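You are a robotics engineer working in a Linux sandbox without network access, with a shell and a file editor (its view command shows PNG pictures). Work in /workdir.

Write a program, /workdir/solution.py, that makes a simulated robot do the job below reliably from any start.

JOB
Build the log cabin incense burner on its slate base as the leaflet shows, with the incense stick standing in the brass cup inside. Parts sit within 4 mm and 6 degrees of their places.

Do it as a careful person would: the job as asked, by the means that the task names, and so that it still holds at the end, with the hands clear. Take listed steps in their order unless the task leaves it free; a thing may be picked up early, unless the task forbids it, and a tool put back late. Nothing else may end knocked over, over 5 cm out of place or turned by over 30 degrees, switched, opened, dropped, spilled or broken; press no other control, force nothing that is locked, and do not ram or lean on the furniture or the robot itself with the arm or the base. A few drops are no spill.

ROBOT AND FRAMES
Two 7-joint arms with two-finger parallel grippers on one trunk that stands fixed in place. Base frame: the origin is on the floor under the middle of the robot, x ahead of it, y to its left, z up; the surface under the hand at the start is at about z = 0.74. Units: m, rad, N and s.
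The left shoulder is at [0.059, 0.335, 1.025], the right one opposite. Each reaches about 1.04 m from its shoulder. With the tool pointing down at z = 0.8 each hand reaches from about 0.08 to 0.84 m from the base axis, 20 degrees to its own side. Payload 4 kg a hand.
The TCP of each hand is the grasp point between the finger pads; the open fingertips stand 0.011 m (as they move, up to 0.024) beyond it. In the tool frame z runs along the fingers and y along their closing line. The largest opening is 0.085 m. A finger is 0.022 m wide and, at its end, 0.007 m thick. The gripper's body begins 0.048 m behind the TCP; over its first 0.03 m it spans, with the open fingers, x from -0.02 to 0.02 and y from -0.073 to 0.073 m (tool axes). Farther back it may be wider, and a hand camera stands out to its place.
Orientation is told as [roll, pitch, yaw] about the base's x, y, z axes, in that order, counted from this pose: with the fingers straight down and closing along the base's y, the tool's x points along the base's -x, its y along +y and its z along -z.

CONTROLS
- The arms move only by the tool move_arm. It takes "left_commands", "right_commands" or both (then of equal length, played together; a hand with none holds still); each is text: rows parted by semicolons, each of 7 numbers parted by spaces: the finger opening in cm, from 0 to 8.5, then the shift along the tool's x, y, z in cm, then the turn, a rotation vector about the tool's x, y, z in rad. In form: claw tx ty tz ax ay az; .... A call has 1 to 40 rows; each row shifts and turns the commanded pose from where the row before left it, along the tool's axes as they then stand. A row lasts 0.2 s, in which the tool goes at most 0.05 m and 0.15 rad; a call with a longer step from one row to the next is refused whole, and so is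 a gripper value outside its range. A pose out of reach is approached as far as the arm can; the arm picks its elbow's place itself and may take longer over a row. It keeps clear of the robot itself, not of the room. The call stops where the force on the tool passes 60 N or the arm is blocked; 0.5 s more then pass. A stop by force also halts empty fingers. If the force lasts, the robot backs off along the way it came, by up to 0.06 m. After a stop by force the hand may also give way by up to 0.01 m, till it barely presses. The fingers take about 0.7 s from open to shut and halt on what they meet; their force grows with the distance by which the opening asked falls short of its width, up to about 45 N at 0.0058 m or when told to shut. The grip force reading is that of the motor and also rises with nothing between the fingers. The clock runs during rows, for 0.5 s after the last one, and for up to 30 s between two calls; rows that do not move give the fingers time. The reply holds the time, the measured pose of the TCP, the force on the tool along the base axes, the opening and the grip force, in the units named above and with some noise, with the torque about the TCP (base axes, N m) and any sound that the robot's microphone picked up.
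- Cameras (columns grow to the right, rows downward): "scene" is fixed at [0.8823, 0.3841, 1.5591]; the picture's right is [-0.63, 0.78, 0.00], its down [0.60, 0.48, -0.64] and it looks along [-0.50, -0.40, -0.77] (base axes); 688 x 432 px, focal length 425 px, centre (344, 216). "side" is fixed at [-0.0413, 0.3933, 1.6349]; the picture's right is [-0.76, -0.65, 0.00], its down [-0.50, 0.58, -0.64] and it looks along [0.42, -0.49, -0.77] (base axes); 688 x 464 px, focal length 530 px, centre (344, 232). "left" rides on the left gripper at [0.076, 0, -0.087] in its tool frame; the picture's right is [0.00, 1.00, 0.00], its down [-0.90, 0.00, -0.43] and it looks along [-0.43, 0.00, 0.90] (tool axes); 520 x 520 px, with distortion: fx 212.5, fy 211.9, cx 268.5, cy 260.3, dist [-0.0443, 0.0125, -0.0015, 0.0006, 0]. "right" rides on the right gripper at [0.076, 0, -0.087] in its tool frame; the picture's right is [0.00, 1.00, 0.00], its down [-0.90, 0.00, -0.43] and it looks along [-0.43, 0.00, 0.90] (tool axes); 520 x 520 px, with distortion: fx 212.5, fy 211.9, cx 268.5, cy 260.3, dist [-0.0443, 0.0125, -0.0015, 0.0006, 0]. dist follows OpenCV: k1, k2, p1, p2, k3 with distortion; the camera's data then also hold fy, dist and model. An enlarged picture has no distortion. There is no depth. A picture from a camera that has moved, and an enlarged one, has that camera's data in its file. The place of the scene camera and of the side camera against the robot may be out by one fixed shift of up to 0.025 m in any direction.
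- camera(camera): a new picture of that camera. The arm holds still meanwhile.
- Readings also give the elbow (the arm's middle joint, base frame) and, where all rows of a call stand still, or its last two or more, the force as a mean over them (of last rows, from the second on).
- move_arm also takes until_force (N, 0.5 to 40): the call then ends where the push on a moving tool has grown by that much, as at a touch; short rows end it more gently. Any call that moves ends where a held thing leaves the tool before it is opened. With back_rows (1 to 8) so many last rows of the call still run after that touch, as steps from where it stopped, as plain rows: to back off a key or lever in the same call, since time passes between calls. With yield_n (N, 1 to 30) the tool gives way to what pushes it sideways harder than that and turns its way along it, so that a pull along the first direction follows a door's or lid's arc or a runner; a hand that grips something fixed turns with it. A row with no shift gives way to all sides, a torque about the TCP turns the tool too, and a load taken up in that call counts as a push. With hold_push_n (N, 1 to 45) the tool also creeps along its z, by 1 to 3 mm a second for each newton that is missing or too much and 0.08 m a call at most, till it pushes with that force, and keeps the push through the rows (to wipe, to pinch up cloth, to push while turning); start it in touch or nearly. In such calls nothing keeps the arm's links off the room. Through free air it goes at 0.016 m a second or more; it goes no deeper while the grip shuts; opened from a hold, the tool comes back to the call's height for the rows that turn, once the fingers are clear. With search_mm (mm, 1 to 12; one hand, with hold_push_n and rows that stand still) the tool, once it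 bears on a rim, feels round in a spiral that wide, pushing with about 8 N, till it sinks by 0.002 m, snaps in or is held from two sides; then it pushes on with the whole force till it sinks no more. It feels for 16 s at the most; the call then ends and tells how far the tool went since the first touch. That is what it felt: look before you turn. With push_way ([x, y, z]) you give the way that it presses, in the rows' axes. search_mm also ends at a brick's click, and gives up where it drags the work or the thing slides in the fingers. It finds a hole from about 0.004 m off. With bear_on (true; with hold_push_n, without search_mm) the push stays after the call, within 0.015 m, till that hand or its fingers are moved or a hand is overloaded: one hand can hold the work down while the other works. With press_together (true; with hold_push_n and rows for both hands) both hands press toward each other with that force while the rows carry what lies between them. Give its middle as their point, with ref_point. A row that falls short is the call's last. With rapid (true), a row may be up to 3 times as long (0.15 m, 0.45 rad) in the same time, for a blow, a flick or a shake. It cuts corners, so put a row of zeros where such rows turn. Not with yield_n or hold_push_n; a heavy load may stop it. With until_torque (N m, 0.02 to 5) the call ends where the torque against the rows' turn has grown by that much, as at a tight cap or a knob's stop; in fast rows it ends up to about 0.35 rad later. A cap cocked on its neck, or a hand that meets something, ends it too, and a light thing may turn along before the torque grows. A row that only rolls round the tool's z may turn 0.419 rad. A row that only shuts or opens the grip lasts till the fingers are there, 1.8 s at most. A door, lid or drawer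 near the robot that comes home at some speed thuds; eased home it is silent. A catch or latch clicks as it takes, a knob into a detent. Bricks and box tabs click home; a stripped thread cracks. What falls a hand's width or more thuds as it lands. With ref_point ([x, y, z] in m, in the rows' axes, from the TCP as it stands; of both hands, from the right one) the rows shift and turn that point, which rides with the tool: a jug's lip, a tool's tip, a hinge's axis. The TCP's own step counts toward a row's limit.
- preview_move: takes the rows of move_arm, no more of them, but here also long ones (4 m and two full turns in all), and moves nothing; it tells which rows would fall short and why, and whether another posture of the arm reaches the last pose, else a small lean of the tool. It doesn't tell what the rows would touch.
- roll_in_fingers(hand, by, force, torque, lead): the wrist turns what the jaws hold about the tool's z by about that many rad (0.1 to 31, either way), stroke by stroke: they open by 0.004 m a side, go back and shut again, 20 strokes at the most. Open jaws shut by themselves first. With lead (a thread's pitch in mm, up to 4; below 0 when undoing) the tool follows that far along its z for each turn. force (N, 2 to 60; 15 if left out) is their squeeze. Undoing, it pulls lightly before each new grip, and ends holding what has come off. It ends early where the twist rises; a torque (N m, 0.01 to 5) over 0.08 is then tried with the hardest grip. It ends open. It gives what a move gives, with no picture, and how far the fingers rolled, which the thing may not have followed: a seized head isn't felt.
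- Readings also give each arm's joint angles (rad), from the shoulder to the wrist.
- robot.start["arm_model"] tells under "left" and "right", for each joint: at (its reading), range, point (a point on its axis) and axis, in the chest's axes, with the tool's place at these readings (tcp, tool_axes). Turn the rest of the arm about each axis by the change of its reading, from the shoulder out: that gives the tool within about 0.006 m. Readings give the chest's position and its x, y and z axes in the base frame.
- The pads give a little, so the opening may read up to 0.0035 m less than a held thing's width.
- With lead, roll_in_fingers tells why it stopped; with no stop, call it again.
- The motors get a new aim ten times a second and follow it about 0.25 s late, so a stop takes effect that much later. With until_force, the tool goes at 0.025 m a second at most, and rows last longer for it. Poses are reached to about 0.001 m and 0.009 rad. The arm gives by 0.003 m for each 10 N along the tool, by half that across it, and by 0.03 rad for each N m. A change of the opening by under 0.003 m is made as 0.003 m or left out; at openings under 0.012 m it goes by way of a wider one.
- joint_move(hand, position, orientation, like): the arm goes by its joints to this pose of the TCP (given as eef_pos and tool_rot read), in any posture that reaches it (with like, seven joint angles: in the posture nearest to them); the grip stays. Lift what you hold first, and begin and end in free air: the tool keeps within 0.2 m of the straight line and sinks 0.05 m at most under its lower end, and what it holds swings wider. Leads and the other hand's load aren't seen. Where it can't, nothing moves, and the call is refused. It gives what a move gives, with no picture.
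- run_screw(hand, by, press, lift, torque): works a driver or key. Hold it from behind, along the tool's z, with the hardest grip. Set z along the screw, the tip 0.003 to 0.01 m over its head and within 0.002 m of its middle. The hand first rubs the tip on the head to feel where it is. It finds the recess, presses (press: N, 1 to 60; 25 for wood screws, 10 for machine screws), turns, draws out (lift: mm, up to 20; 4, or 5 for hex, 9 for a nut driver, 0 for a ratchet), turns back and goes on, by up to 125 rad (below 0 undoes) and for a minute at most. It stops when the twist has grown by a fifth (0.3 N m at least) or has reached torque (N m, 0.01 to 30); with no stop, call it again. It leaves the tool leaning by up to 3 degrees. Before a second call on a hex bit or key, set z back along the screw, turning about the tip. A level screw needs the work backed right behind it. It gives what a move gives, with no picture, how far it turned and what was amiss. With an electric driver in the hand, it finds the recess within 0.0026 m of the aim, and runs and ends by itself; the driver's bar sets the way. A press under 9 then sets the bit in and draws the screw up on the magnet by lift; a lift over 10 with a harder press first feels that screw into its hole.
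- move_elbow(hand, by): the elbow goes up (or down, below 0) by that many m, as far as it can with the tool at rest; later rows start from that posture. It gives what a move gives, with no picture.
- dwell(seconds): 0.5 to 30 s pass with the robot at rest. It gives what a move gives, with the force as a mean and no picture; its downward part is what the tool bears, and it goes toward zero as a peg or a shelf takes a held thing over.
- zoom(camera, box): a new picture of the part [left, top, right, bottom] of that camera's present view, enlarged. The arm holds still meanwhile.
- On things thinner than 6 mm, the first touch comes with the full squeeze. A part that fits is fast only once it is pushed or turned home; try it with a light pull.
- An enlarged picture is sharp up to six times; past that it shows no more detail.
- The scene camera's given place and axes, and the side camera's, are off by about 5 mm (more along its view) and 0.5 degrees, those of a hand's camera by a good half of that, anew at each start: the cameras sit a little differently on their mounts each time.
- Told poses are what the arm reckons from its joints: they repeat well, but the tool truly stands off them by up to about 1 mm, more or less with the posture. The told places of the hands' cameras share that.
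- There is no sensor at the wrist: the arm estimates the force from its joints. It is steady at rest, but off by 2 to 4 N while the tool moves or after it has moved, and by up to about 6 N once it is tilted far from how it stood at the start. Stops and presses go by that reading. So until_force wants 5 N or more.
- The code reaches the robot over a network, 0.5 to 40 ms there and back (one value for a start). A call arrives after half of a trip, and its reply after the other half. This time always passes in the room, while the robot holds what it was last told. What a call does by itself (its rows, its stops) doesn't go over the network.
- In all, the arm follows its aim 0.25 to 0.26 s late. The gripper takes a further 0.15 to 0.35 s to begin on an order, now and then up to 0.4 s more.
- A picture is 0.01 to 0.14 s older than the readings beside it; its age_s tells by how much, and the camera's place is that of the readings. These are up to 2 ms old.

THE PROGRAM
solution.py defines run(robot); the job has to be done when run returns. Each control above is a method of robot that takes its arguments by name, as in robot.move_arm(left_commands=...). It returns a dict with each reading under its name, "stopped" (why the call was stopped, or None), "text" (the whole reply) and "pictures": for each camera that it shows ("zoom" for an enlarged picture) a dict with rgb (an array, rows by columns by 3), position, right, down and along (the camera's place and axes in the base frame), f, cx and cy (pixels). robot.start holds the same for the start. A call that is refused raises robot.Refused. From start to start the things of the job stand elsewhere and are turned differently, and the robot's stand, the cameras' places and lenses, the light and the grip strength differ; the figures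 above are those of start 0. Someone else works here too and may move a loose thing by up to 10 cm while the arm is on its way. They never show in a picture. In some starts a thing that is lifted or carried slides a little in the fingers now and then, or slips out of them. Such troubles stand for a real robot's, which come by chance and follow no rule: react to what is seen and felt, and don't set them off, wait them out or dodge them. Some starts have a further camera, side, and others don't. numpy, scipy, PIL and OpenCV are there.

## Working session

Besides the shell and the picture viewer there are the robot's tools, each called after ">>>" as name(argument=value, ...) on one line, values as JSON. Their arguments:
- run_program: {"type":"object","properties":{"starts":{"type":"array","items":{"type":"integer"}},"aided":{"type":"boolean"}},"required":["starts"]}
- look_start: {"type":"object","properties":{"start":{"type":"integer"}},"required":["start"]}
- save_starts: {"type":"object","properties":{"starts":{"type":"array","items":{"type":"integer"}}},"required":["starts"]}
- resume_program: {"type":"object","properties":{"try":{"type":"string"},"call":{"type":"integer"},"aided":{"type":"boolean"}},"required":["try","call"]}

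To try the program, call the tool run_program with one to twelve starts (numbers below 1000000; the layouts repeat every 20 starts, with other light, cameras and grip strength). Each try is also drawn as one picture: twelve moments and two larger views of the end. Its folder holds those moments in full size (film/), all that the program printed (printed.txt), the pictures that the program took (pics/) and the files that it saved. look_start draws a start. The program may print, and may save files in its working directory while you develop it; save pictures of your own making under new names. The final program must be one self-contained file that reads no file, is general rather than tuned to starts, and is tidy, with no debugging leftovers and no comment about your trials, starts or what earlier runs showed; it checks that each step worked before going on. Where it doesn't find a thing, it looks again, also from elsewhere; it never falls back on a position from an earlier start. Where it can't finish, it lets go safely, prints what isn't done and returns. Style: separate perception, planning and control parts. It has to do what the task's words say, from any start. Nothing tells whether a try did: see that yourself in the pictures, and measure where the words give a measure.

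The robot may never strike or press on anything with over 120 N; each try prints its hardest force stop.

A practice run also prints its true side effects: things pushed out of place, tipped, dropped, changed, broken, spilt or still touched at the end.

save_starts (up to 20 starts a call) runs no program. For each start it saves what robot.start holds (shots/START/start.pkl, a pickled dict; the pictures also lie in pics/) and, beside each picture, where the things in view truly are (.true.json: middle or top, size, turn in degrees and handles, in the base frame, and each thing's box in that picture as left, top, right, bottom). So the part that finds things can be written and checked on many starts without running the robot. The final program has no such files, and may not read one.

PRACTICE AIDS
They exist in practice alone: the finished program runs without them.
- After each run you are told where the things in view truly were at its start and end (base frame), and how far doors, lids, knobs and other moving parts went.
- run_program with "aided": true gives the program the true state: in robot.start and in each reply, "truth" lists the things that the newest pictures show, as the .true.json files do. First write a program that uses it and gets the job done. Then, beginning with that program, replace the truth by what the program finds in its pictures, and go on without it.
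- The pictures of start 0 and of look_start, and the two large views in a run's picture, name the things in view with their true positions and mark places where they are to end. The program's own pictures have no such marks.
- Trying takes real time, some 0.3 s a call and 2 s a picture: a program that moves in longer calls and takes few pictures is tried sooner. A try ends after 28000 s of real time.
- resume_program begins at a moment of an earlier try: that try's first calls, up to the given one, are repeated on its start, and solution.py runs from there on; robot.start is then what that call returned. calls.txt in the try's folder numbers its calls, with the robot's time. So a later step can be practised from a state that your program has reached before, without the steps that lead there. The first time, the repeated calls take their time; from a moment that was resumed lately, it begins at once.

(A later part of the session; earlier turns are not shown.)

```bash
cd /workdir && ls && wc -l src/*.py
```

```text
all.txt
bench
bench.py
bench2.py
body.py
build.sh
close0.pkl
close1.pkl
col.pkl
col2.pkl
col3.pkl
dev.py
devlib.py
devtail.py
dims.pkl
lay.py
m1.png
m2.png
meas.py
measstate.pkl
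mock.py
mock_events.py
mockrun
mont.py
pics
record.py
runs
shots
show.py
solution.py
src
src_v1
src_v2
src_v3
start0
sub.py
t1.py
t10.py
t11.py
t12.py
t13.py
t14.py
t15.py
t16.py
t17.py
t18.py
t19.py
t2.py
t20.py
t21.py
t22.py
t23.py
t24.py
t25.py
t26.py
t27.py
t28.py
t3.py
t30.py
t31.py
t32.py
t33.py
t34.py
t35.py
t4.py
t5.py
t6.py
t7.py
t8.py
t9.py
v.py
x_drop.py
x_survey.py
x_trace.py
   13 src/00_head.py
    3 src/05_materials.py
  158 src/10_geometry.py
  159 src/20_kit.py
  155 src/30_pictures.py
  146 src/40_fit.py
  185 src/50_search.py
  138 src/52_strays.py
   77 src/60_reach.py
  101 src/62_scene.py
   97 src/64_grips.py
  165 src/66_plan.py
   41 src/68_paths.py
  169 src/70_control.py
  198 src/75_lookout.py
  226 src/80_job.py
 2031 total
```

```bash
cd /workdir && cat build.sh && cat src/00_head.py src/05_materials.py src/10_geometry.py src/20_kit.py
```

```text
#!/bin/bash
# build.sh            -> final program;  build.sh x.py -> dev program with logging wrapper and x.py's overrides
cd /workdir
if [ -z "$1" ]; then cat src/*.py > solution.py; else (cat src/*.py | sed 's/^def run(robot)/def main(robot)/'; cat devtail.py; echo; cat "$@") > solution.py; fi
python3 -c "import ast;ast.parse(open('solution.py').read())" && wc -l solution.py
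"""Builds the log cabin incense burner on its slate base."""

import collections
import contextlib
import functools
import itertools

import cv2
import numpy as np
from scipy import ndimage
from scipy.spatial import ConvexHull
from scipy.spatial.transform import Rotation

TABLE, WOOD, SLATE, GREEN, RED, OLIVE, STONE, BRASS, BLACK, FLOOR = range(10)


# ---------------------------------------------------------------------------
# Geometry: poses and solids made of convex pieces
# ---------------------------------------------------------------------------

MM = 0.001
UP = np.array([0.0, 0.0, 1.0])


def pose(position=(0, 0, 0), rotation=None):
    T = np.eye(4)
    T[:3, 3] = position
    if rotation is not None:
        T[:3, :3] = rotation
    return T


def turn(vector):
    return Rotation.from_rotvec(np.asarray(vector, float)).as_matrix()


def turn_vector(rotation):
    return Rotation.from_matrix(rotation).as_rotvec()


def about(axis, degrees):
    """A pure turn about the x, y or z axis."""
    return pose(rotation=turn(np.eye(3)["xyz".index(axis)] * np.radians(degrees)))


def inverse(T):
    return pose(-T[:3, :3].T @ T[:3, 3], T[:3, :3].T)


def apply(T, points):
    return np.asarray(points) @ T[:3, :3].T + T[:3, 3]


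def shifted(T, shift):
    return pose(T[:3, 3] + shift, T[:3, :3])


def nudged(T, step):
    """T shifted by step[:3] and turned about its own origin by step[3:]."""
    return pose(T[:3, 3] + step[:3], turn(step[3:]) @ T[:3, :3])


def between(A, B, share):
    change = turn_vector(B[:3, :3] @ A[:3, :3].T)
    return nudged(A, share * np.r_[B[:3, 3] - A[:3, 3], change])


def distance(A, B):
    return float(np.linalg.norm(A[:3, 3] - B[:3, 3]))


def angle(A, B):
    return float(np.arccos(np.clip((np.sum(A[:3, :3] * B[:3, :3]) - 1) / 2, -1, 1)))


def wrap(a):
    return (a + np.pi) % (2 * np.pi) - np.pi


def unit(v):
    return v / np.maximum(np.linalg.norm(v, axis=-1, keepdims=True), 1e-12)


class Convex:
    """The convex hull of some points (given in mm), with its faces and true edges."""

    def __init__(self, points, material):
        self.points = np.asarray(points, float) * MM
        self.material = material
        hull = ConvexHull(self.points)
        _, first = np.unique(np.round(hull.equations, 5) + 0.0, axis=0, return_index=True)
        self.planes = hull.equations[first]
        self.triangles = hull.simplices
        ends, faces = [], []
        for i, corners in enumerate(hull.simplices):
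            for k, j in enumerate(hull.neighbors[i]):
                normals = hull.equations[[i, j], :3]
                if i < j and normals[0] @ normals[1] < 0.9998:
                    ends.append(np.delete(corners, k))
                    faces.append(normals)
        self.edge_ends = np.array(ends)
        self.edge_faces = np.array(faces)


class Solid:
    """A rigid thing: the union of convex pieces."""

    def __init__(self, pieces):
        self.pieces = pieces
        self.points = np.vstack([p.points for p in pieces])
        self.low, self.high = self.points.min(0), self.points.max(0)
        self.middle = (self.low + self.high) / 2
        self.radius = np.linalg.norm(self.points - self.middle, axis=1).max()
        self.edges = np.vstack([p.points[p.edge_ends] for p in pieces])
        self.edge_faces = np.vstack([p.edge_faces for p in pieces])
        self.materials = np.array([p.material for p in pieces])
        most = max(len(p.planes) for p in pieces)
        self.planes = np.array([np.resize(p.planes, (most, 4)) for p in pieces])

    def cast(self, origin, rays):
        """Depth, face normal and material where rays from one origin first meet the solid."""
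        depth = np.full(len(rays), np.inf)
        normal = np.zeros((len(rays), 3))
        material = np.full(len(rays), TABLE)
        bounds = (np.array([self.low, self.high]) - origin)[:, None] / np.where(rays == 0, 1e-9, rays)
        near = bounds.max(0).min(1) > np.maximum(bounds.min(0).max(1), 0)
        if not near.any():
            return depth, normal, material
        height = self.planes[..., :3] @ origin + self.planes[..., 3]
        slope = np.tensordot(rays[near], self.planes[..., :3], (1, 2))
        slope[np.abs(slope) < 1e-9] = 1e-9
        reach = -height / slope
        entries = np.where(slope < 0, reach, -np.inf)
        enter = entries.max(2)
        leave = np.where(slope > 0, reach, np.inf).min(2)
        enter[(enter > leave) | (enter < 0)] = np.inf
        rows, piece = np.arange(len(enter)), enter.argmin(1)
        depth[near] = enter[rows, piece]
        normal[near] = self.planes[piece, entries[rows, piece].argmax(1), :3]
        material[near] = np.where(np.isfinite(depth[near]), self.materials[piece], TABLE)
        return depth, normal, material

    def clearance(self, points):
        """A lower bound of each point's distance from the solid; below zero inside it."""
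        height = np.tensordot(points, self.planes[..., :3], (1, 2)) + self.planes[..., 3]
        return height.max(2).min(1)

    def skin(self, spacing):
        """Points that cover the surface about evenly."""
        points = []
        for piece in self.pieces:
            for a, b, c in piece.points[piece.triangles]:
                n = int(max(np.linalg.norm([b - a, c - a, c - b], axis=1)) / spacing) + 1
                i, j = np.triu_indices(n + 1)
                points.append(a + np.outer((j - i) / n, b - a) + np.outer(i / n, c - a))
        points = np.vstack(points)
        points = points[self.clearance(points) > -0.5 * MM]
        _, first = np.unique(np.round(points / spacing), axis=0, return_index=True)
        return np.vstack([points[first], self.points[ConvexHull(self.points).vertices]])


def cast_all(bodies, origin, rays):
    """Casts rays at (solid, pose) pairs; also tells which of them each ray met (-1: none)."""
    depth = np.full(len(rays), np.inf)
    normal = np.zeros((len(rays), 3))
    material = np.full(len(rays), TABLE)
    which = np.full(len(rays), -1)
    for k, (solid, T) in enumerate(bodies):
        R = T[:3, :3]
        d, n, m = solid.cast((origin - T[:3, 3]) @ R, rays @ R)
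        nearer = d < depth
        depth[nearer], material[nearer], which[nearer] = d[nearer], m[nearer], k
        normal[nearer] = n[nearer] @ R.T
    return depth, normal, material, which


# ---------------------------------------------------------------------------
# The kit and the hand: shapes in mm
# ---------------------------------------------------------------------------

TABLE_TOP = 0.74
SLATE_TOP = 16.0
COURSE = 13.0
SHORT_WALL, LONG_WALL = 70.0, 50.0


def box(xs, ys, zs):
    return list(itertools.product(xs, ys, zs))


def both(half):
    return -half, half


def ring(radius, z, sides=20):
    return [(radius * np.cos(a), radius * np.sin(a), z) for a in np.arange(sides) * 2 * np.pi / sides]


def log_pieces(half_length, notch_at, middle=(0, 0, 0), floor=-13.0):
    """A log with a rounded square section and a chamfered notch above and below at each end."""
    def section(x, half_height=13.0, scale=1.0):
        a = np.arange(24) * np.pi / 12
        z = np.clip(13 * np.sign(np.sin(a)) * np.abs(np.sin(a)) ** 0.81, max(floor, -half_height), half_height)
        y = 13 * np.sign(np.round(np.cos(a), 6)) * np.maximum(1 - np.abs(z / 13) ** 2.47, 0) ** 0.405
        return np.c_[np.full(24, x), y * scale, z * scale] + middle

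    inner, outer = notch_at - 13.6, notch_at + 13.6
    hulls = [[section(x, 6.9) for x in both(half_length - 1)],
             [section(x, 9.5) for x in both(inner)] + [section(x) for x in both(inner - 2.6)]]
    for s in (-1, 1):
        hulls.append([section(s * outer, 9.5), section(s * (outer + 2.6)),
                      section(s * (half_length - 0.8)), section(s * half_length, scale=0.94)])
    return [Convex(np.vstack(h), WOOD) for h in hulls]


def base_pieces():
    pieces = [Convex(box(both(115), (-112, 84.6), (0, 14.8)) + box(both(114.3), (-111.3, 83.9), (SLATE_TOP,)), SLATE),
              Convex(ring(15, 15) + ring(19.1, 19.2), BRASS),
              Convex(ring(10.8, 15) + ring(10.8, 26.8), BRASS),
              Convex(box(both(29.9), (-102.9, -96.7), (15, 19.4)) + box(both(28.4), (-101.4, -98.2), (20.9,)), STONE)]
    for s in (-1, 1):
        pieces += log_pieces(97, SHORT_WALL, (0, s * LONG_WALL, SLATE_TOP), floor=-1.0)
        pieces.append(Convex(box((s * 23.2, s * 29.9), (-98, -64.7), (15, 19.4))
                             + box((s * 24.7, s * 28.4), (-98, -66.2), (20.9,)), STONE))
    return pieces


def gable_pieces():
    y = both(13)
    pieces = [Convex(box(both(74), y, (6.5, 15)) + box(both(5.5), y, (63,)), WOOD),
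              Convex(box(both(36.3), y, (2, 8)) + box(both(34.3), y, (0,)), WOOD)]
    for s in (-1, 1):
        pieces.append(Convex(box((s * 63.8, s * 74), y, (2, 8)) + box((s * 65.8, s * 74), y, (0,)), WOOD))
    return pieces


def roof_pieces():
    pieces = [Convex(box(both(105), both(7.3), (60, 73.8)), GREEN),
              Convex(box(both(16), both(16), (58.6, 78)) + box(both(16), both(16), (59,)), STONE),
              Convex(box(both(7), both(7), (77, 89.8)) + box(both(5.5), both(5.5), (92,)), BRASS)]
    for s in (-1, 1):
        pieces.append(Convex(box(both(105), (s * 86,), (0, 6.1)) + box(both(105), (0,), (59, 66.2)), GREEN))
        pieces.append(Convex(box(both(16), (s * 16,), (52, 60)) + box(both(16), (s * 4,), (60,)), STONE))
    return pieces


def chimney_pieces():
    walls = [box(both(16), (s * 7.6, s * 16), (0, 34)) for s in (-1, 1)]
    walls += [box((s * 7.6, s * 16), both(16), (0, 34)) for s in (-1, 1)]
    return [Convex(w, STONE) for w in walls] + [Convex(box(both(7.6), both(7.6), (0.2, 33.8)), BLACK)]


def doorway_pieces():
    return [Convex(box(both(22), both(15), (0.3, 15.4)), WOOD), Convex(box(both(18.9), (6.8, 14.9), (14, 56)), RED)]


def stick_pieces():
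    return [Convex(ring(6.3, 0) + ring(7, 0.8) + ring(7, 29.2) + ring(6.3, 30), OLIVE)]


def leaflet_pieces():
    return [Convex(box(both(210), both(96), (0,)) + box(both(210), (56, 58), (265,)), STONE)]


class Kind:
    """A kind of thing: its shape, how many there are, the turns that leave it looking the same, and
    the ways in which it can rest on the table (upright first, then toppled by these turns)."""

    def __init__(self, name, pieces, count=1, folds=1, flips=False, toppled=()):
        self.name, self.count, self.folds = name, count, folds
        self.solid = Solid(pieces)
        self.shape = [(self.solid, np.eye(4))]
        self.skin = self.solid.skin(0.015 if self.solid.radius > 0.2 else 0.006)
        self.hull = Solid([Convex(self.solid.points[ConvexHull(self.solid.points).vertices] / MM, TABLE)])
        turns = [np.eye(4), *(about(*way) for way in toppled)]
        self.rests = [shifted(T, -apply(T, self.hull.points)[:, 2].min() * UP) for T in turns]
        self.symmetries = [about("z", 360 * k / folds) for k in range(folds)]
        if flips:
            over = pose(self.solid.middle) @ about("x", 180) @ pose(-self.solid.middle)
            self.symmetries += [S @ over for S in self.symmetries]

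    def mismatch(self, A, B):
        """How far any point of the thing has to move to get from one pose to the other."""
        points = apply(B, self.hull.points)
        return min(np.linalg.norm(apply(A @ S, self.hull.points) - points, axis=1).max() for S in self.symmetries)


BASE = Kind("slate base", base_pieces())
STICK = Kind("incense stick", stick_pieces(), folds=20, flips=True, toppled=[("x", 90)])
SHORT_LOG = Kind("short log", log_pieces(77, LONG_WALL), count=4, folds=2, flips=True, toppled=[("x", 90), ("x", 45)])
LONG_LOG = Kind("long log", log_pieces(97, SHORT_WALL), count=4, folds=2, flips=True, toppled=[("x", 90), ("x", 45)])
DOORWAY = Kind("doorway", doorway_pieces(), toppled=[("x", -90), ("x", 118), ("y", 90), ("y", -90)])
GABLE = Kind("gable", gable_pieces(), count=2, folds=2, toppled=[("x", 90), ("y", 145)])
ROOF = Kind("roof", roof_pieces(), folds=2, toppled=[("x", 133)])
CHIMNEY = Kind("chimney", chimney_pieces(), folds=4, flips=True, toppled=[("x", 90)])
LEAFLET = Kind("leaflet", leaflet_pieces())
PARTS = (ROOF, GABLE, LONG_LOG, SHORT_LOG, DOORWAY, CHIMNEY, STICK)
LOGS = (SHORT_LOG, LONG_LOG)


def fingertip(gap):
    """How far the fingertips stand beyond the TCP at this opening: they swing on a link."""
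    return 0.024 - 0.05715 + np.sqrt(0.05715 ** 2 - max(gap / 2 - 0.005, 0) ** 2)


@functools.cache
def hand_solid(gap_mm, with_camera=True):
    """The gripper and the wrist in the tool frame."""
    h, t = gap_mm / 2, fingertip(gap_mm * MM) / MM
    hulls = [box(both(21), both(32), (-47,)) + box(both(21), both(40), (-62,)) + ring(40, -80, 8) + ring(42, -140, 8),
             ring(48, -140, 8) + ring(48, -350, 8)]
    for s in (-1, 1):
        def across(*ys):
            return [s * y for y in ys]
        hulls += [box(both(11), across(h, h + 7), (t,)) + box(both(11), across(h + 10), (t - 6,))
                  + box(both(11), across(h, h + 12), (t - 38,)),
                  box(both(13), across(h + 2, h + 14), (t - 36,)) + box(both(14), across(h + 1, h + 14), (t - 50,))
                  + box(both(14), across(h + 32), (t - 44, t - 58)),
                  box(both(19), across(h + 1, h + 14), (t - 48,)) + box(both(19), across(6, 20), (-82,)),
                  box(both(14), across(h + 22, h + 34), (t - 52,)) + box(both(14), across(36, h / 2 + 52), (-70,))]
    if with_camera:
        hulls += [box((58, 104), both(20), (-122, -72)) + box((35,), both(20), (-135, -110)),
                  box((40, 90), both(48), (-185, -148))]
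    return Solid([Convex(points, BLACK) for points in hulls])


Hand = collections.namedtuple("Hand", "solid skin")


@functools.cache
def hand_kind(gap_mm):
    """A hand as a thing that is in the other hand's way."""
    return Hand(hand_solid(gap_mm), hand_solid(gap_mm).skin(0.008))
```

```bash
cd /workdir && cat src/30_pictures.py src/40_fit.py
```

```text
# ---------------------------------------------------------------------------
# Perception: pictures and colours
# ---------------------------------------------------------------------------

# Colours as log ratios to the table's own. For each material: its range of lightness, then
# red minus green (dark end, light end, spread) and blue minus green (the same).
COLOURS = np.array([
    [-0.80, 0.35, 0.035, -0.015, 0.014, -0.045, 0.02, 0.017],
    [-1.70, -0.30, 0.51, 0.28, 0.055, -0.43, -0.11, 0.105],
    [-1.20, -0.20, -0.10, -0.08, 0.022, 0.16, 0.15, 0.026],
    [-1.70, -0.35, -0.54, -0.40, 0.070, -0.33, -0.07, 0.065],
    [-1.80, -0.35, 1.13, 0.62, 0.125, -0.20, 0.10, 0.075],
    [-1.90, -0.35, 0.10, 0.00, 0.035, -0.52, -0.36, 0.080],
    [-1.05, 0.40, 0.08, -0.025, 0.022, -0.045, 0.105, 0.026],
    [-2.20, 0.20, 0.53, 0.05, 0.090, -1.80, -0.62, 0.230],
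    [-3.50, -1.25, 0.08, 0.00, 0.040, -0.02, 0.05, 0.050]], np.float32)
DARK_LEVEL = 6.0
WORK_AREA = np.array([[0.1, -0.8], [1.1, 0.8]])


def likelihoods(rgb, white):
    """How likely each material (first axis) is to show these colours."""
    level = (rgb / white).max(-1, keepdims=True)
    clipped = (rgb > 244) & (rgb.min(-1, keepdims=True) < 250)
    rgb = np.where(clipped, np.maximum(rgb, white * level), rgb)
    logs = np.log((rgb + DARK_LEVEL) / (white + DARK_LEVEL)).astype(np.float32)
    light, red, blue = logs.mean(-1), logs[..., 0] - logs[..., 1], logs[..., 2] - logs[..., 1]
    grain = (1.2 / (rgb.mean(-1) + DARK_LEVEL)).astype(np.float32) ** 2
    grain += (0.05 * np.minimum(light + 0.6, 0)) ** 2
    odds = []
    for dark, bright, red0, red1, red_spread, blue0, blue1, blue_spread in COLOURS:
        inside = np.clip(light, dark, bright)
        share = (inside - dark) / (bright - dark)
        red_var, blue_var = red_spread ** 2 + grain, blue_spread ** 2 + grain
        misfit = ((red - red0 - share * (red1 - red0)) ** 2 / red_var
                  + (blue - blue0 - share * (blue1 - blue0)) ** 2 / blue_var
                  + ((light - inside) / np.where(light > bright, 0.15, 0.3)) ** 2)
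        odds.append((1 + misfit / 8) ** -5 / np.sqrt(red_var * blue_var) / (bright - dark))
    return np.array(odds)


def camera_pose(data):
    u, _, vt = np.linalg.svd(np.c_[data["right"], data["down"], data["along"]])
    return pose(data["position"], u @ vt)


class Eye:
    """What is known of one hand's camera: its mount, the mount's error, and the table's colour and outline."""

    def __init__(self, data, reading):
        self.lens = data
        self.mount = inverse(reading) @ camera_pose(data)
        self.pairs = [(reading, camera_pose(data))]
        self.offset = np.zeros(3)
        self.error = np.zeros(6)
        self.white = np.full(3, 200.0)
        self.table = WORK_AREA

    def compare(self, data, reading):
        """The camera's told places stand off the tool's readings by a small fixed shift, which the wrist's
        turns tell apart from the mount."""
        self.pairs.append((reading, camera_pose(data)))
        rows = [np.c_[tool[:3, :3], np.eye(3)] for tool, _ in self.pairs] + [0.2 * np.eye(6)[3:]]
        gaps = [camera[:3, 3] - tool[:3, 3] for tool, camera in self.pairs] + [np.zeros(3)]
        self.mount[:3, 3], self.offset = np.split(np.linalg.lstsq(np.vstack(rows), np.hstack(gaps), rcond=None)[0], 2)

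    def correction(self):
        return nudged(np.eye(4), self.error)


class Picture:
    """An undistorted picture from a hand's camera."""

    def __init__(self, data, eye, gap):
        self.rgb = np.asarray(data["rgb"], np.float32)
        self.eye = eye
        self.told = camera_pose(data)
        self.f = data["f"]
        self.centre = np.array([data["cx"], data["cy"]])
        self.tool = self.told @ inverse(eye.mount)
        self.hand = (hand_solid(round(gap / MM) - 2, False), self.tool)

    @property
    def camera(self):
        return self.told @ self.eye.correction()

    def project(self, points):
        local = apply(inverse(self.camera), points)
        return local[..., :2] / np.maximum(local[..., 2:], 1e-3) * self.f + self.centre

    def rays(self, pixels):
        flat = (pixels - self.centre) / self.f
        return unit(np.c_[flat, np.ones(len(flat))]) @ self.camera[:3, :3].T

    def expect(self, bodies, pixels):
        """What should show at these pixels, as `cast_all` tells it; beyond the table's edge it is the floor."""
        origin, rays = self.camera[:3, 3], self.rays(pixels)
        depth, normal, material, which = cast_all(bodies, origin, rays)
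        ground = origin[:2] + rays[:, :2] * (TABLE_TOP - origin[2]) / np.minimum(rays[:, 2:], -1e-3)
        low, high = self.eye.table
        material[(which < 0) & ((ground < low + 0.004) | (ground > high - 0.004)).any(1)] = FLOOR
        return depth, normal, material, which

    @property
    def grid(self):
        """The middles of the picture's blocks of 3 by 3 pixels."""
        height, width = self.rgb.shape[:2]
        return np.stack(np.meshgrid(np.arange(0, width, 3), np.arange(0, height, 3)), -1).reshape(-1, 2) + 1.5

    def spread(self, values):
        """An image of the picture's size from a value for each point of the grid."""
        height, width = self.rgb.shape[:2]
        small = values.reshape(-1, (width + 2) // 3).astype(np.float32)
        return cv2.resize(small, None, fx=3, fy=3, interpolation=cv2.INTER_NEAREST)[:height, :width]

    def holds(self, pixels, margin=3):
        return ((pixels > margin) & (pixels < np.array(self.rgb.shape[1::-1]) - margin)).all(-1)

    def sample(self, pixels, image=None):
        """Values of the picture (or of an image of its size) at a 2-d array of pixel places."""
        at = (pixels - 0.5).astype(np.float32)
        image = self.rgb if image is None else image
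        return cv2.remap(image, at, None, cv2.INTER_LINEAR, borderMode=cv2.BORDER_REPLICATE)

    def clear_of_hand(self):
        """An image that is 1 where the hand's own fingers do not hide the view."""
        mask = np.ones(self.rgb.shape[:2], np.float32)
        for piece in self.hand[0].pieces[2:]:
            corners = self.project(apply(self.tool, piece.points)).clip(-9000, 9000)
            cv2.fillConvexPoly(mask, cv2.convexHull(corners.astype(np.int32)), 0)
        body = self.project(apply(self.tool, [(0.024, 0, -0.047)]))[0, 1]
        mask[max(int(body), 0):] = 0
        return mask

    def materials(self, rgb):
        odds = likelihoods(rgb, self.eye.white)
        return odds / (odds.sum(0) + 0.05)


def table_colour(picture):
    """The table's colour from a picture of its middle, even where a channel is clipped."""
    middle = itertools.product(np.linspace(0.42, 0.7, 50), np.linspace(-0.3, 0.3, 100), [TABLE_TOP])
    pixels = picture.project(np.array(list(middle)))[None]
    colours = picture.sample(pixels)[picture.holds(pixels) & (picture.sample(pixels, picture.clear_of_hand) > 0.5)]
    light = colours.mean(1)
    lit = colours[light > 0.8 * np.percentile(light, 80)]
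    weakest = np.median(lit, 0).argmin()
    whole = lit[lit.max(1) < 250]
    if len(whole) < 0.02 * len(lit):
        return np.median(lit, 0)
    tint = np.median(whole / whole[:, weakest, None], 0)
    return tint * np.median(lit[:, weakest])


# ---------------------------------------------------------------------------
# Perception: fitting a shape's edges to pictures
# ---------------------------------------------------------------------------

ON_TABLE = np.array([0.03, 0.03, 0.0003, 0.001, 0.001, 0.3])
MOUNT_DOUBT = np.array([0.003, 0.003, 0.005, 0.005, 0.005, 0.005])
Fit = collections.namedtuple("Fit", "pose score seen doubt")


def outline(picture, bodies, others, most):
    """Points on the edges of (solid, pose) pairs that the picture should show.

    Gives their places, pixels and normals in the picture, the materials on the two sides and how
    clear an edge to expect (1 where the material changes).
    """
    origin = picture.camera[:3, 3]
    starts, ends, owners = [], [], []
    for k, (solid, T) in enumerate(bodies):
        towards = apply(inverse(T), origin) - solid.edges.mean(1)
        front = np.einsum("efi,ei->ef", solid.edge_faces, towards) > 0
        sharp = (solid.edge_faces[:, 0] * solid.edge_faces[:, 1]).sum(1) < 0.75
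        edges = apply(T, solid.edges[(front[:, 0] != front[:, 1]) | (front.all(1) & sharp)])
        starts.append(edges[:, 0])
        ends.append(edges[:, 1])
        owners.append(np.full(len(edges), k))
    starts, ends, owners = np.vstack(starts), np.vstack(ends), np.concatenate(owners)
    lengths = np.linalg.norm(np.cross(ends - starts, unit(starts - origin)), axis=1)
    run = np.r_[0, np.cumsum(lengths)]
    pixel = distance(picture.camera, bodies[0][1]) / picture.f
    spacing = max(4 * pixel, run[-1] / (8 * most))
    along = np.arange(spacing / 2, run[-1], spacing)
    edge = np.searchsorted(run, along) - 1
    way = ends[edge] - starts[edge]
    points = starts[edge] + way * ((along - run[edge]) / lengths[edge])[:, None]
    keep = np.flatnonzero(picture.holds(picture.project(points), 6))
    keep = keep[::len(keep) // (3 * most) + 1]
    points, way, owners = points[keep], way[keep], owners[edge[keep]]
    for k, (solid, T) in enumerate(bodies):
        mine = np.flatnonzero(owners == k)
        owners[mine[solid.clearance(apply(inverse(T), points[mine])) < -0.3 * MM]] = -1
    points, way = points[owners >= 0], way[owners >= 0]
    pixels = picture.project(points)
    normals = unit(picture.project(points + MM * unit(way)) - pixels)[:, ::-1] * [-1, 1]

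    scene = [*bodies, *others, picture.hand]
    offset = max(1.5, 0.5 * MM / pixel)
    sides = picture.expect(scene, np.vstack([pixels - offset * normals, pixels + offset * normals]))
    depth, face, material, which = (a.reshape(2, len(points), *a.shape[1:]) for a in sides)
    reach = np.linalg.norm(points - origin, axis=1)
    nearest = which[depth.argmin(0), np.arange(len(points))]
    shown = ((depth.max(0) > reach - 2 * MM) & (np.abs(depth.min(0) - reach) < 10 * MM)
             & (nearest < len(bodies)) & (which != len(scene) - 1).all(0))
    step = np.minimum(depth.max(0), 9) - np.minimum(depth.min(0), 9) > 12 * MM
    crease = (face[0] * face[1]).sum(1) < 0.75
    floor = (material == FLOOR).any(0)
    clarity = np.select([floor, material[0] != material[1], step, crease], [0.4, 1.0, 0.4, 0.2], 0.0) * shown
    keep = clarity > 0
    return points[keep], pixels[keep], normals[keep], material[:, keep], clarity[keep]


def edges_across(picture, pixels, normals, materials, reach):
    """The four likeliest edges within reach (in pixels) of each point: offsets and weights."""
    count, half = len(pixels), 20
    stride = np.maximum(1.0, reach / (half - 4))
    steps = np.arange(-half, half + 1)
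    across = (stride[:, None] * steps)[:, :, None, None] * normals[:, None, None]
    beside = np.linspace(-2.4, 2.4, 4)[:, None] * (normals[:, ::-1] * [-1, 1])[:, None, None]
    grid = pixels[:, None, None] + across + beside
    profile = picture.sample(grid.reshape(count, -1, 2)).reshape(count, len(steps), -1, 3).mean(2)
    slope = np.linalg.norm(ndimage.gaussian_filter1d(profile, 0.9, axis=1, order=1), axis=2)
    contrast = slope / (ndimage.uniform_filter1d(profile.mean(2), 5, axis=1) + 20)

    rows = np.arange(count)
    odds = likelihoods(profile, picture.eye.white)
    odds = np.concatenate([np.sqrt(odds / (odds.max(0) + 0.02)), np.full_like(odds[:1], 0.7)])
    window = np.array([1, 1, 1, 0, 0, 0, 0, 0, 0]) / 3
    before = ndimage.correlate1d(odds[materials[0], rows], window, axis=1, mode="nearest")
    after = ndimage.correlate1d(odds[materials[1], rows], window[::-1], axis=1, mode="nearest")
    suits = (0.03 + before) * (0.03 + after)
    weight = suits * contrast ** 2 / (contrast ** 2 + 0.06 ** 2) * np.sqrt(slope / (slope.max(1, keepdims=True) + 1e-6))
    weight *= (slope >= np.roll(slope, 1, 1)) & (slope > np.roll(slope, -1, 1)) & (np.abs(steps) < half - 2)

    best = np.clip(np.argsort(-weight, axis=1)[:, :4], 1, 2 * half - 1)
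    left, peak, right = (slope[rows[:, None], best + k] for k in (-1, 0, 1))
    fine = np.clip(0.5 * (left - right) / np.minimum(left - 2 * peak + right, -1e-3), -0.5, 0.5)
    return (steps[best] + fine) * stride[:, None], weight[rows[:, None], best]


def edge_evidence(picture, bodies, others, reach, most):
    """Edge points with the direction in which the picture fixes each, and candidate offsets in m."""
    points, pixels, normals, materials, clarity = outline(picture, bodies, others, most)
    if len(points) < 4:
        return None
    camera = picture.camera
    local = apply(inverse(camera), points)
    gradient = np.c_[normals, -(normals * local[:, :2]).sum(1) / local[:, 2]]
    pixel = local[:, 2] / picture.f / np.linalg.norm(gradient, axis=1)
    offsets, weights = edges_across(picture, pixels, normals, materials, reach / pixel)
    share = np.full(len(points), min(1.0, 60 / clarity.sum()))
    return dict(points=points, ways=unit(gradient) @ camera[:3, :3].T, offsets=offsets * pixel[:, None],
                weights=weights, pixel=pixel, clarity=clarity, share=share,
                camera=np.c_[-unit(gradient), -np.cross(local, unit(gradient))])


def fit_shape(pictures, shape, guess, others=(), frame=None, doubt=ON_TABLE, reaches=(10, 4, 1.5), eye=None):
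    """Moves a rigid shape, given as (solid, local pose) pairs, till its edges lie on the pictures'.

    The guess is trusted as far as `doubt` says, along and about the axes of `frame`. With `eye`, that
    camera's mount is corrected as well. `seen` counts the points on clear edges that the pictures
    should show, and the score is the share of them that were found.
    """
    frame = pose(guess[:3, 3]) if frame is None else frame
    trust = 1 / np.r_[doubt, MOUNT_DOUBT if eye else np.full(6, 1e-7)] ** 2
    state = np.r_[np.zeros(6), eye.error if eye else np.zeros(6)]
    T = guess
    for reach in np.array(reaches) * MM:
        bodies = [(solid, T @ local) for solid, local in shape]
        found = [edge_evidence(p, bodies, others, reach, 250 if reach > 5 * MM else 450) for p in pictures]
        found = [e for e in found if e]
        if not found:
            return Fit(guess, 0.0, 0.0, np.full(6, np.inf))
        e = {key: np.concatenate([f[key] for f in found]) for key in found[0]}
        ways = e["ways"] @ frame[:3, :3]
        arms = apply(inverse(frame), e["points"]) - state[:3]
        J = np.c_[ways, np.cross(arms, ways), e["camera"]]
        change = np.zeros(12)
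        for blur in reach * np.array([0.5, 0.4, 0.3, 0.22, 0.16, 0.12]):
            sigma = np.sqrt(blur ** 2 + (0.2 * MM) ** 2 + (0.4 * e["pixel"]) ** 2)
            misses = e["offsets"] - (J @ change)[:, None]
            belief = e["weights"] * np.exp(-0.5 * (misses / sigma[:, None]) ** 2)
            belief /= belief.sum(1, keepdims=True) + 0.06
            weight = e["clarity"] * e["share"] / sigma ** 2
            information = (J.T * (weight * belief.sum(1))) @ J + np.diag(trust)
            pull = J.T @ (weight * (belief * misses).sum(1)) - trust * (state + change)
            change += np.linalg.solve(information, pull)
        state += change
        T = frame @ nudged(np.eye(4), state[:6]) @ inverse(frame) @ guess
        if eye:
            eye.error = state[6:].copy()
    close = np.abs(e["offsets"] - (J @ change)[:, None]) < (0.6 * MM + e["pixel"])[:, None]
    met = np.minimum((e["weights"] * close).max(1) / 0.25, 1)
    counts = e["clarity"] ** 3
    spread = np.sqrt(np.diag(np.linalg.inv(information))[:6])
    return Fit(T, float(met @ counts / (counts.sum() + 3)), float(counts.sum()), spread)
```

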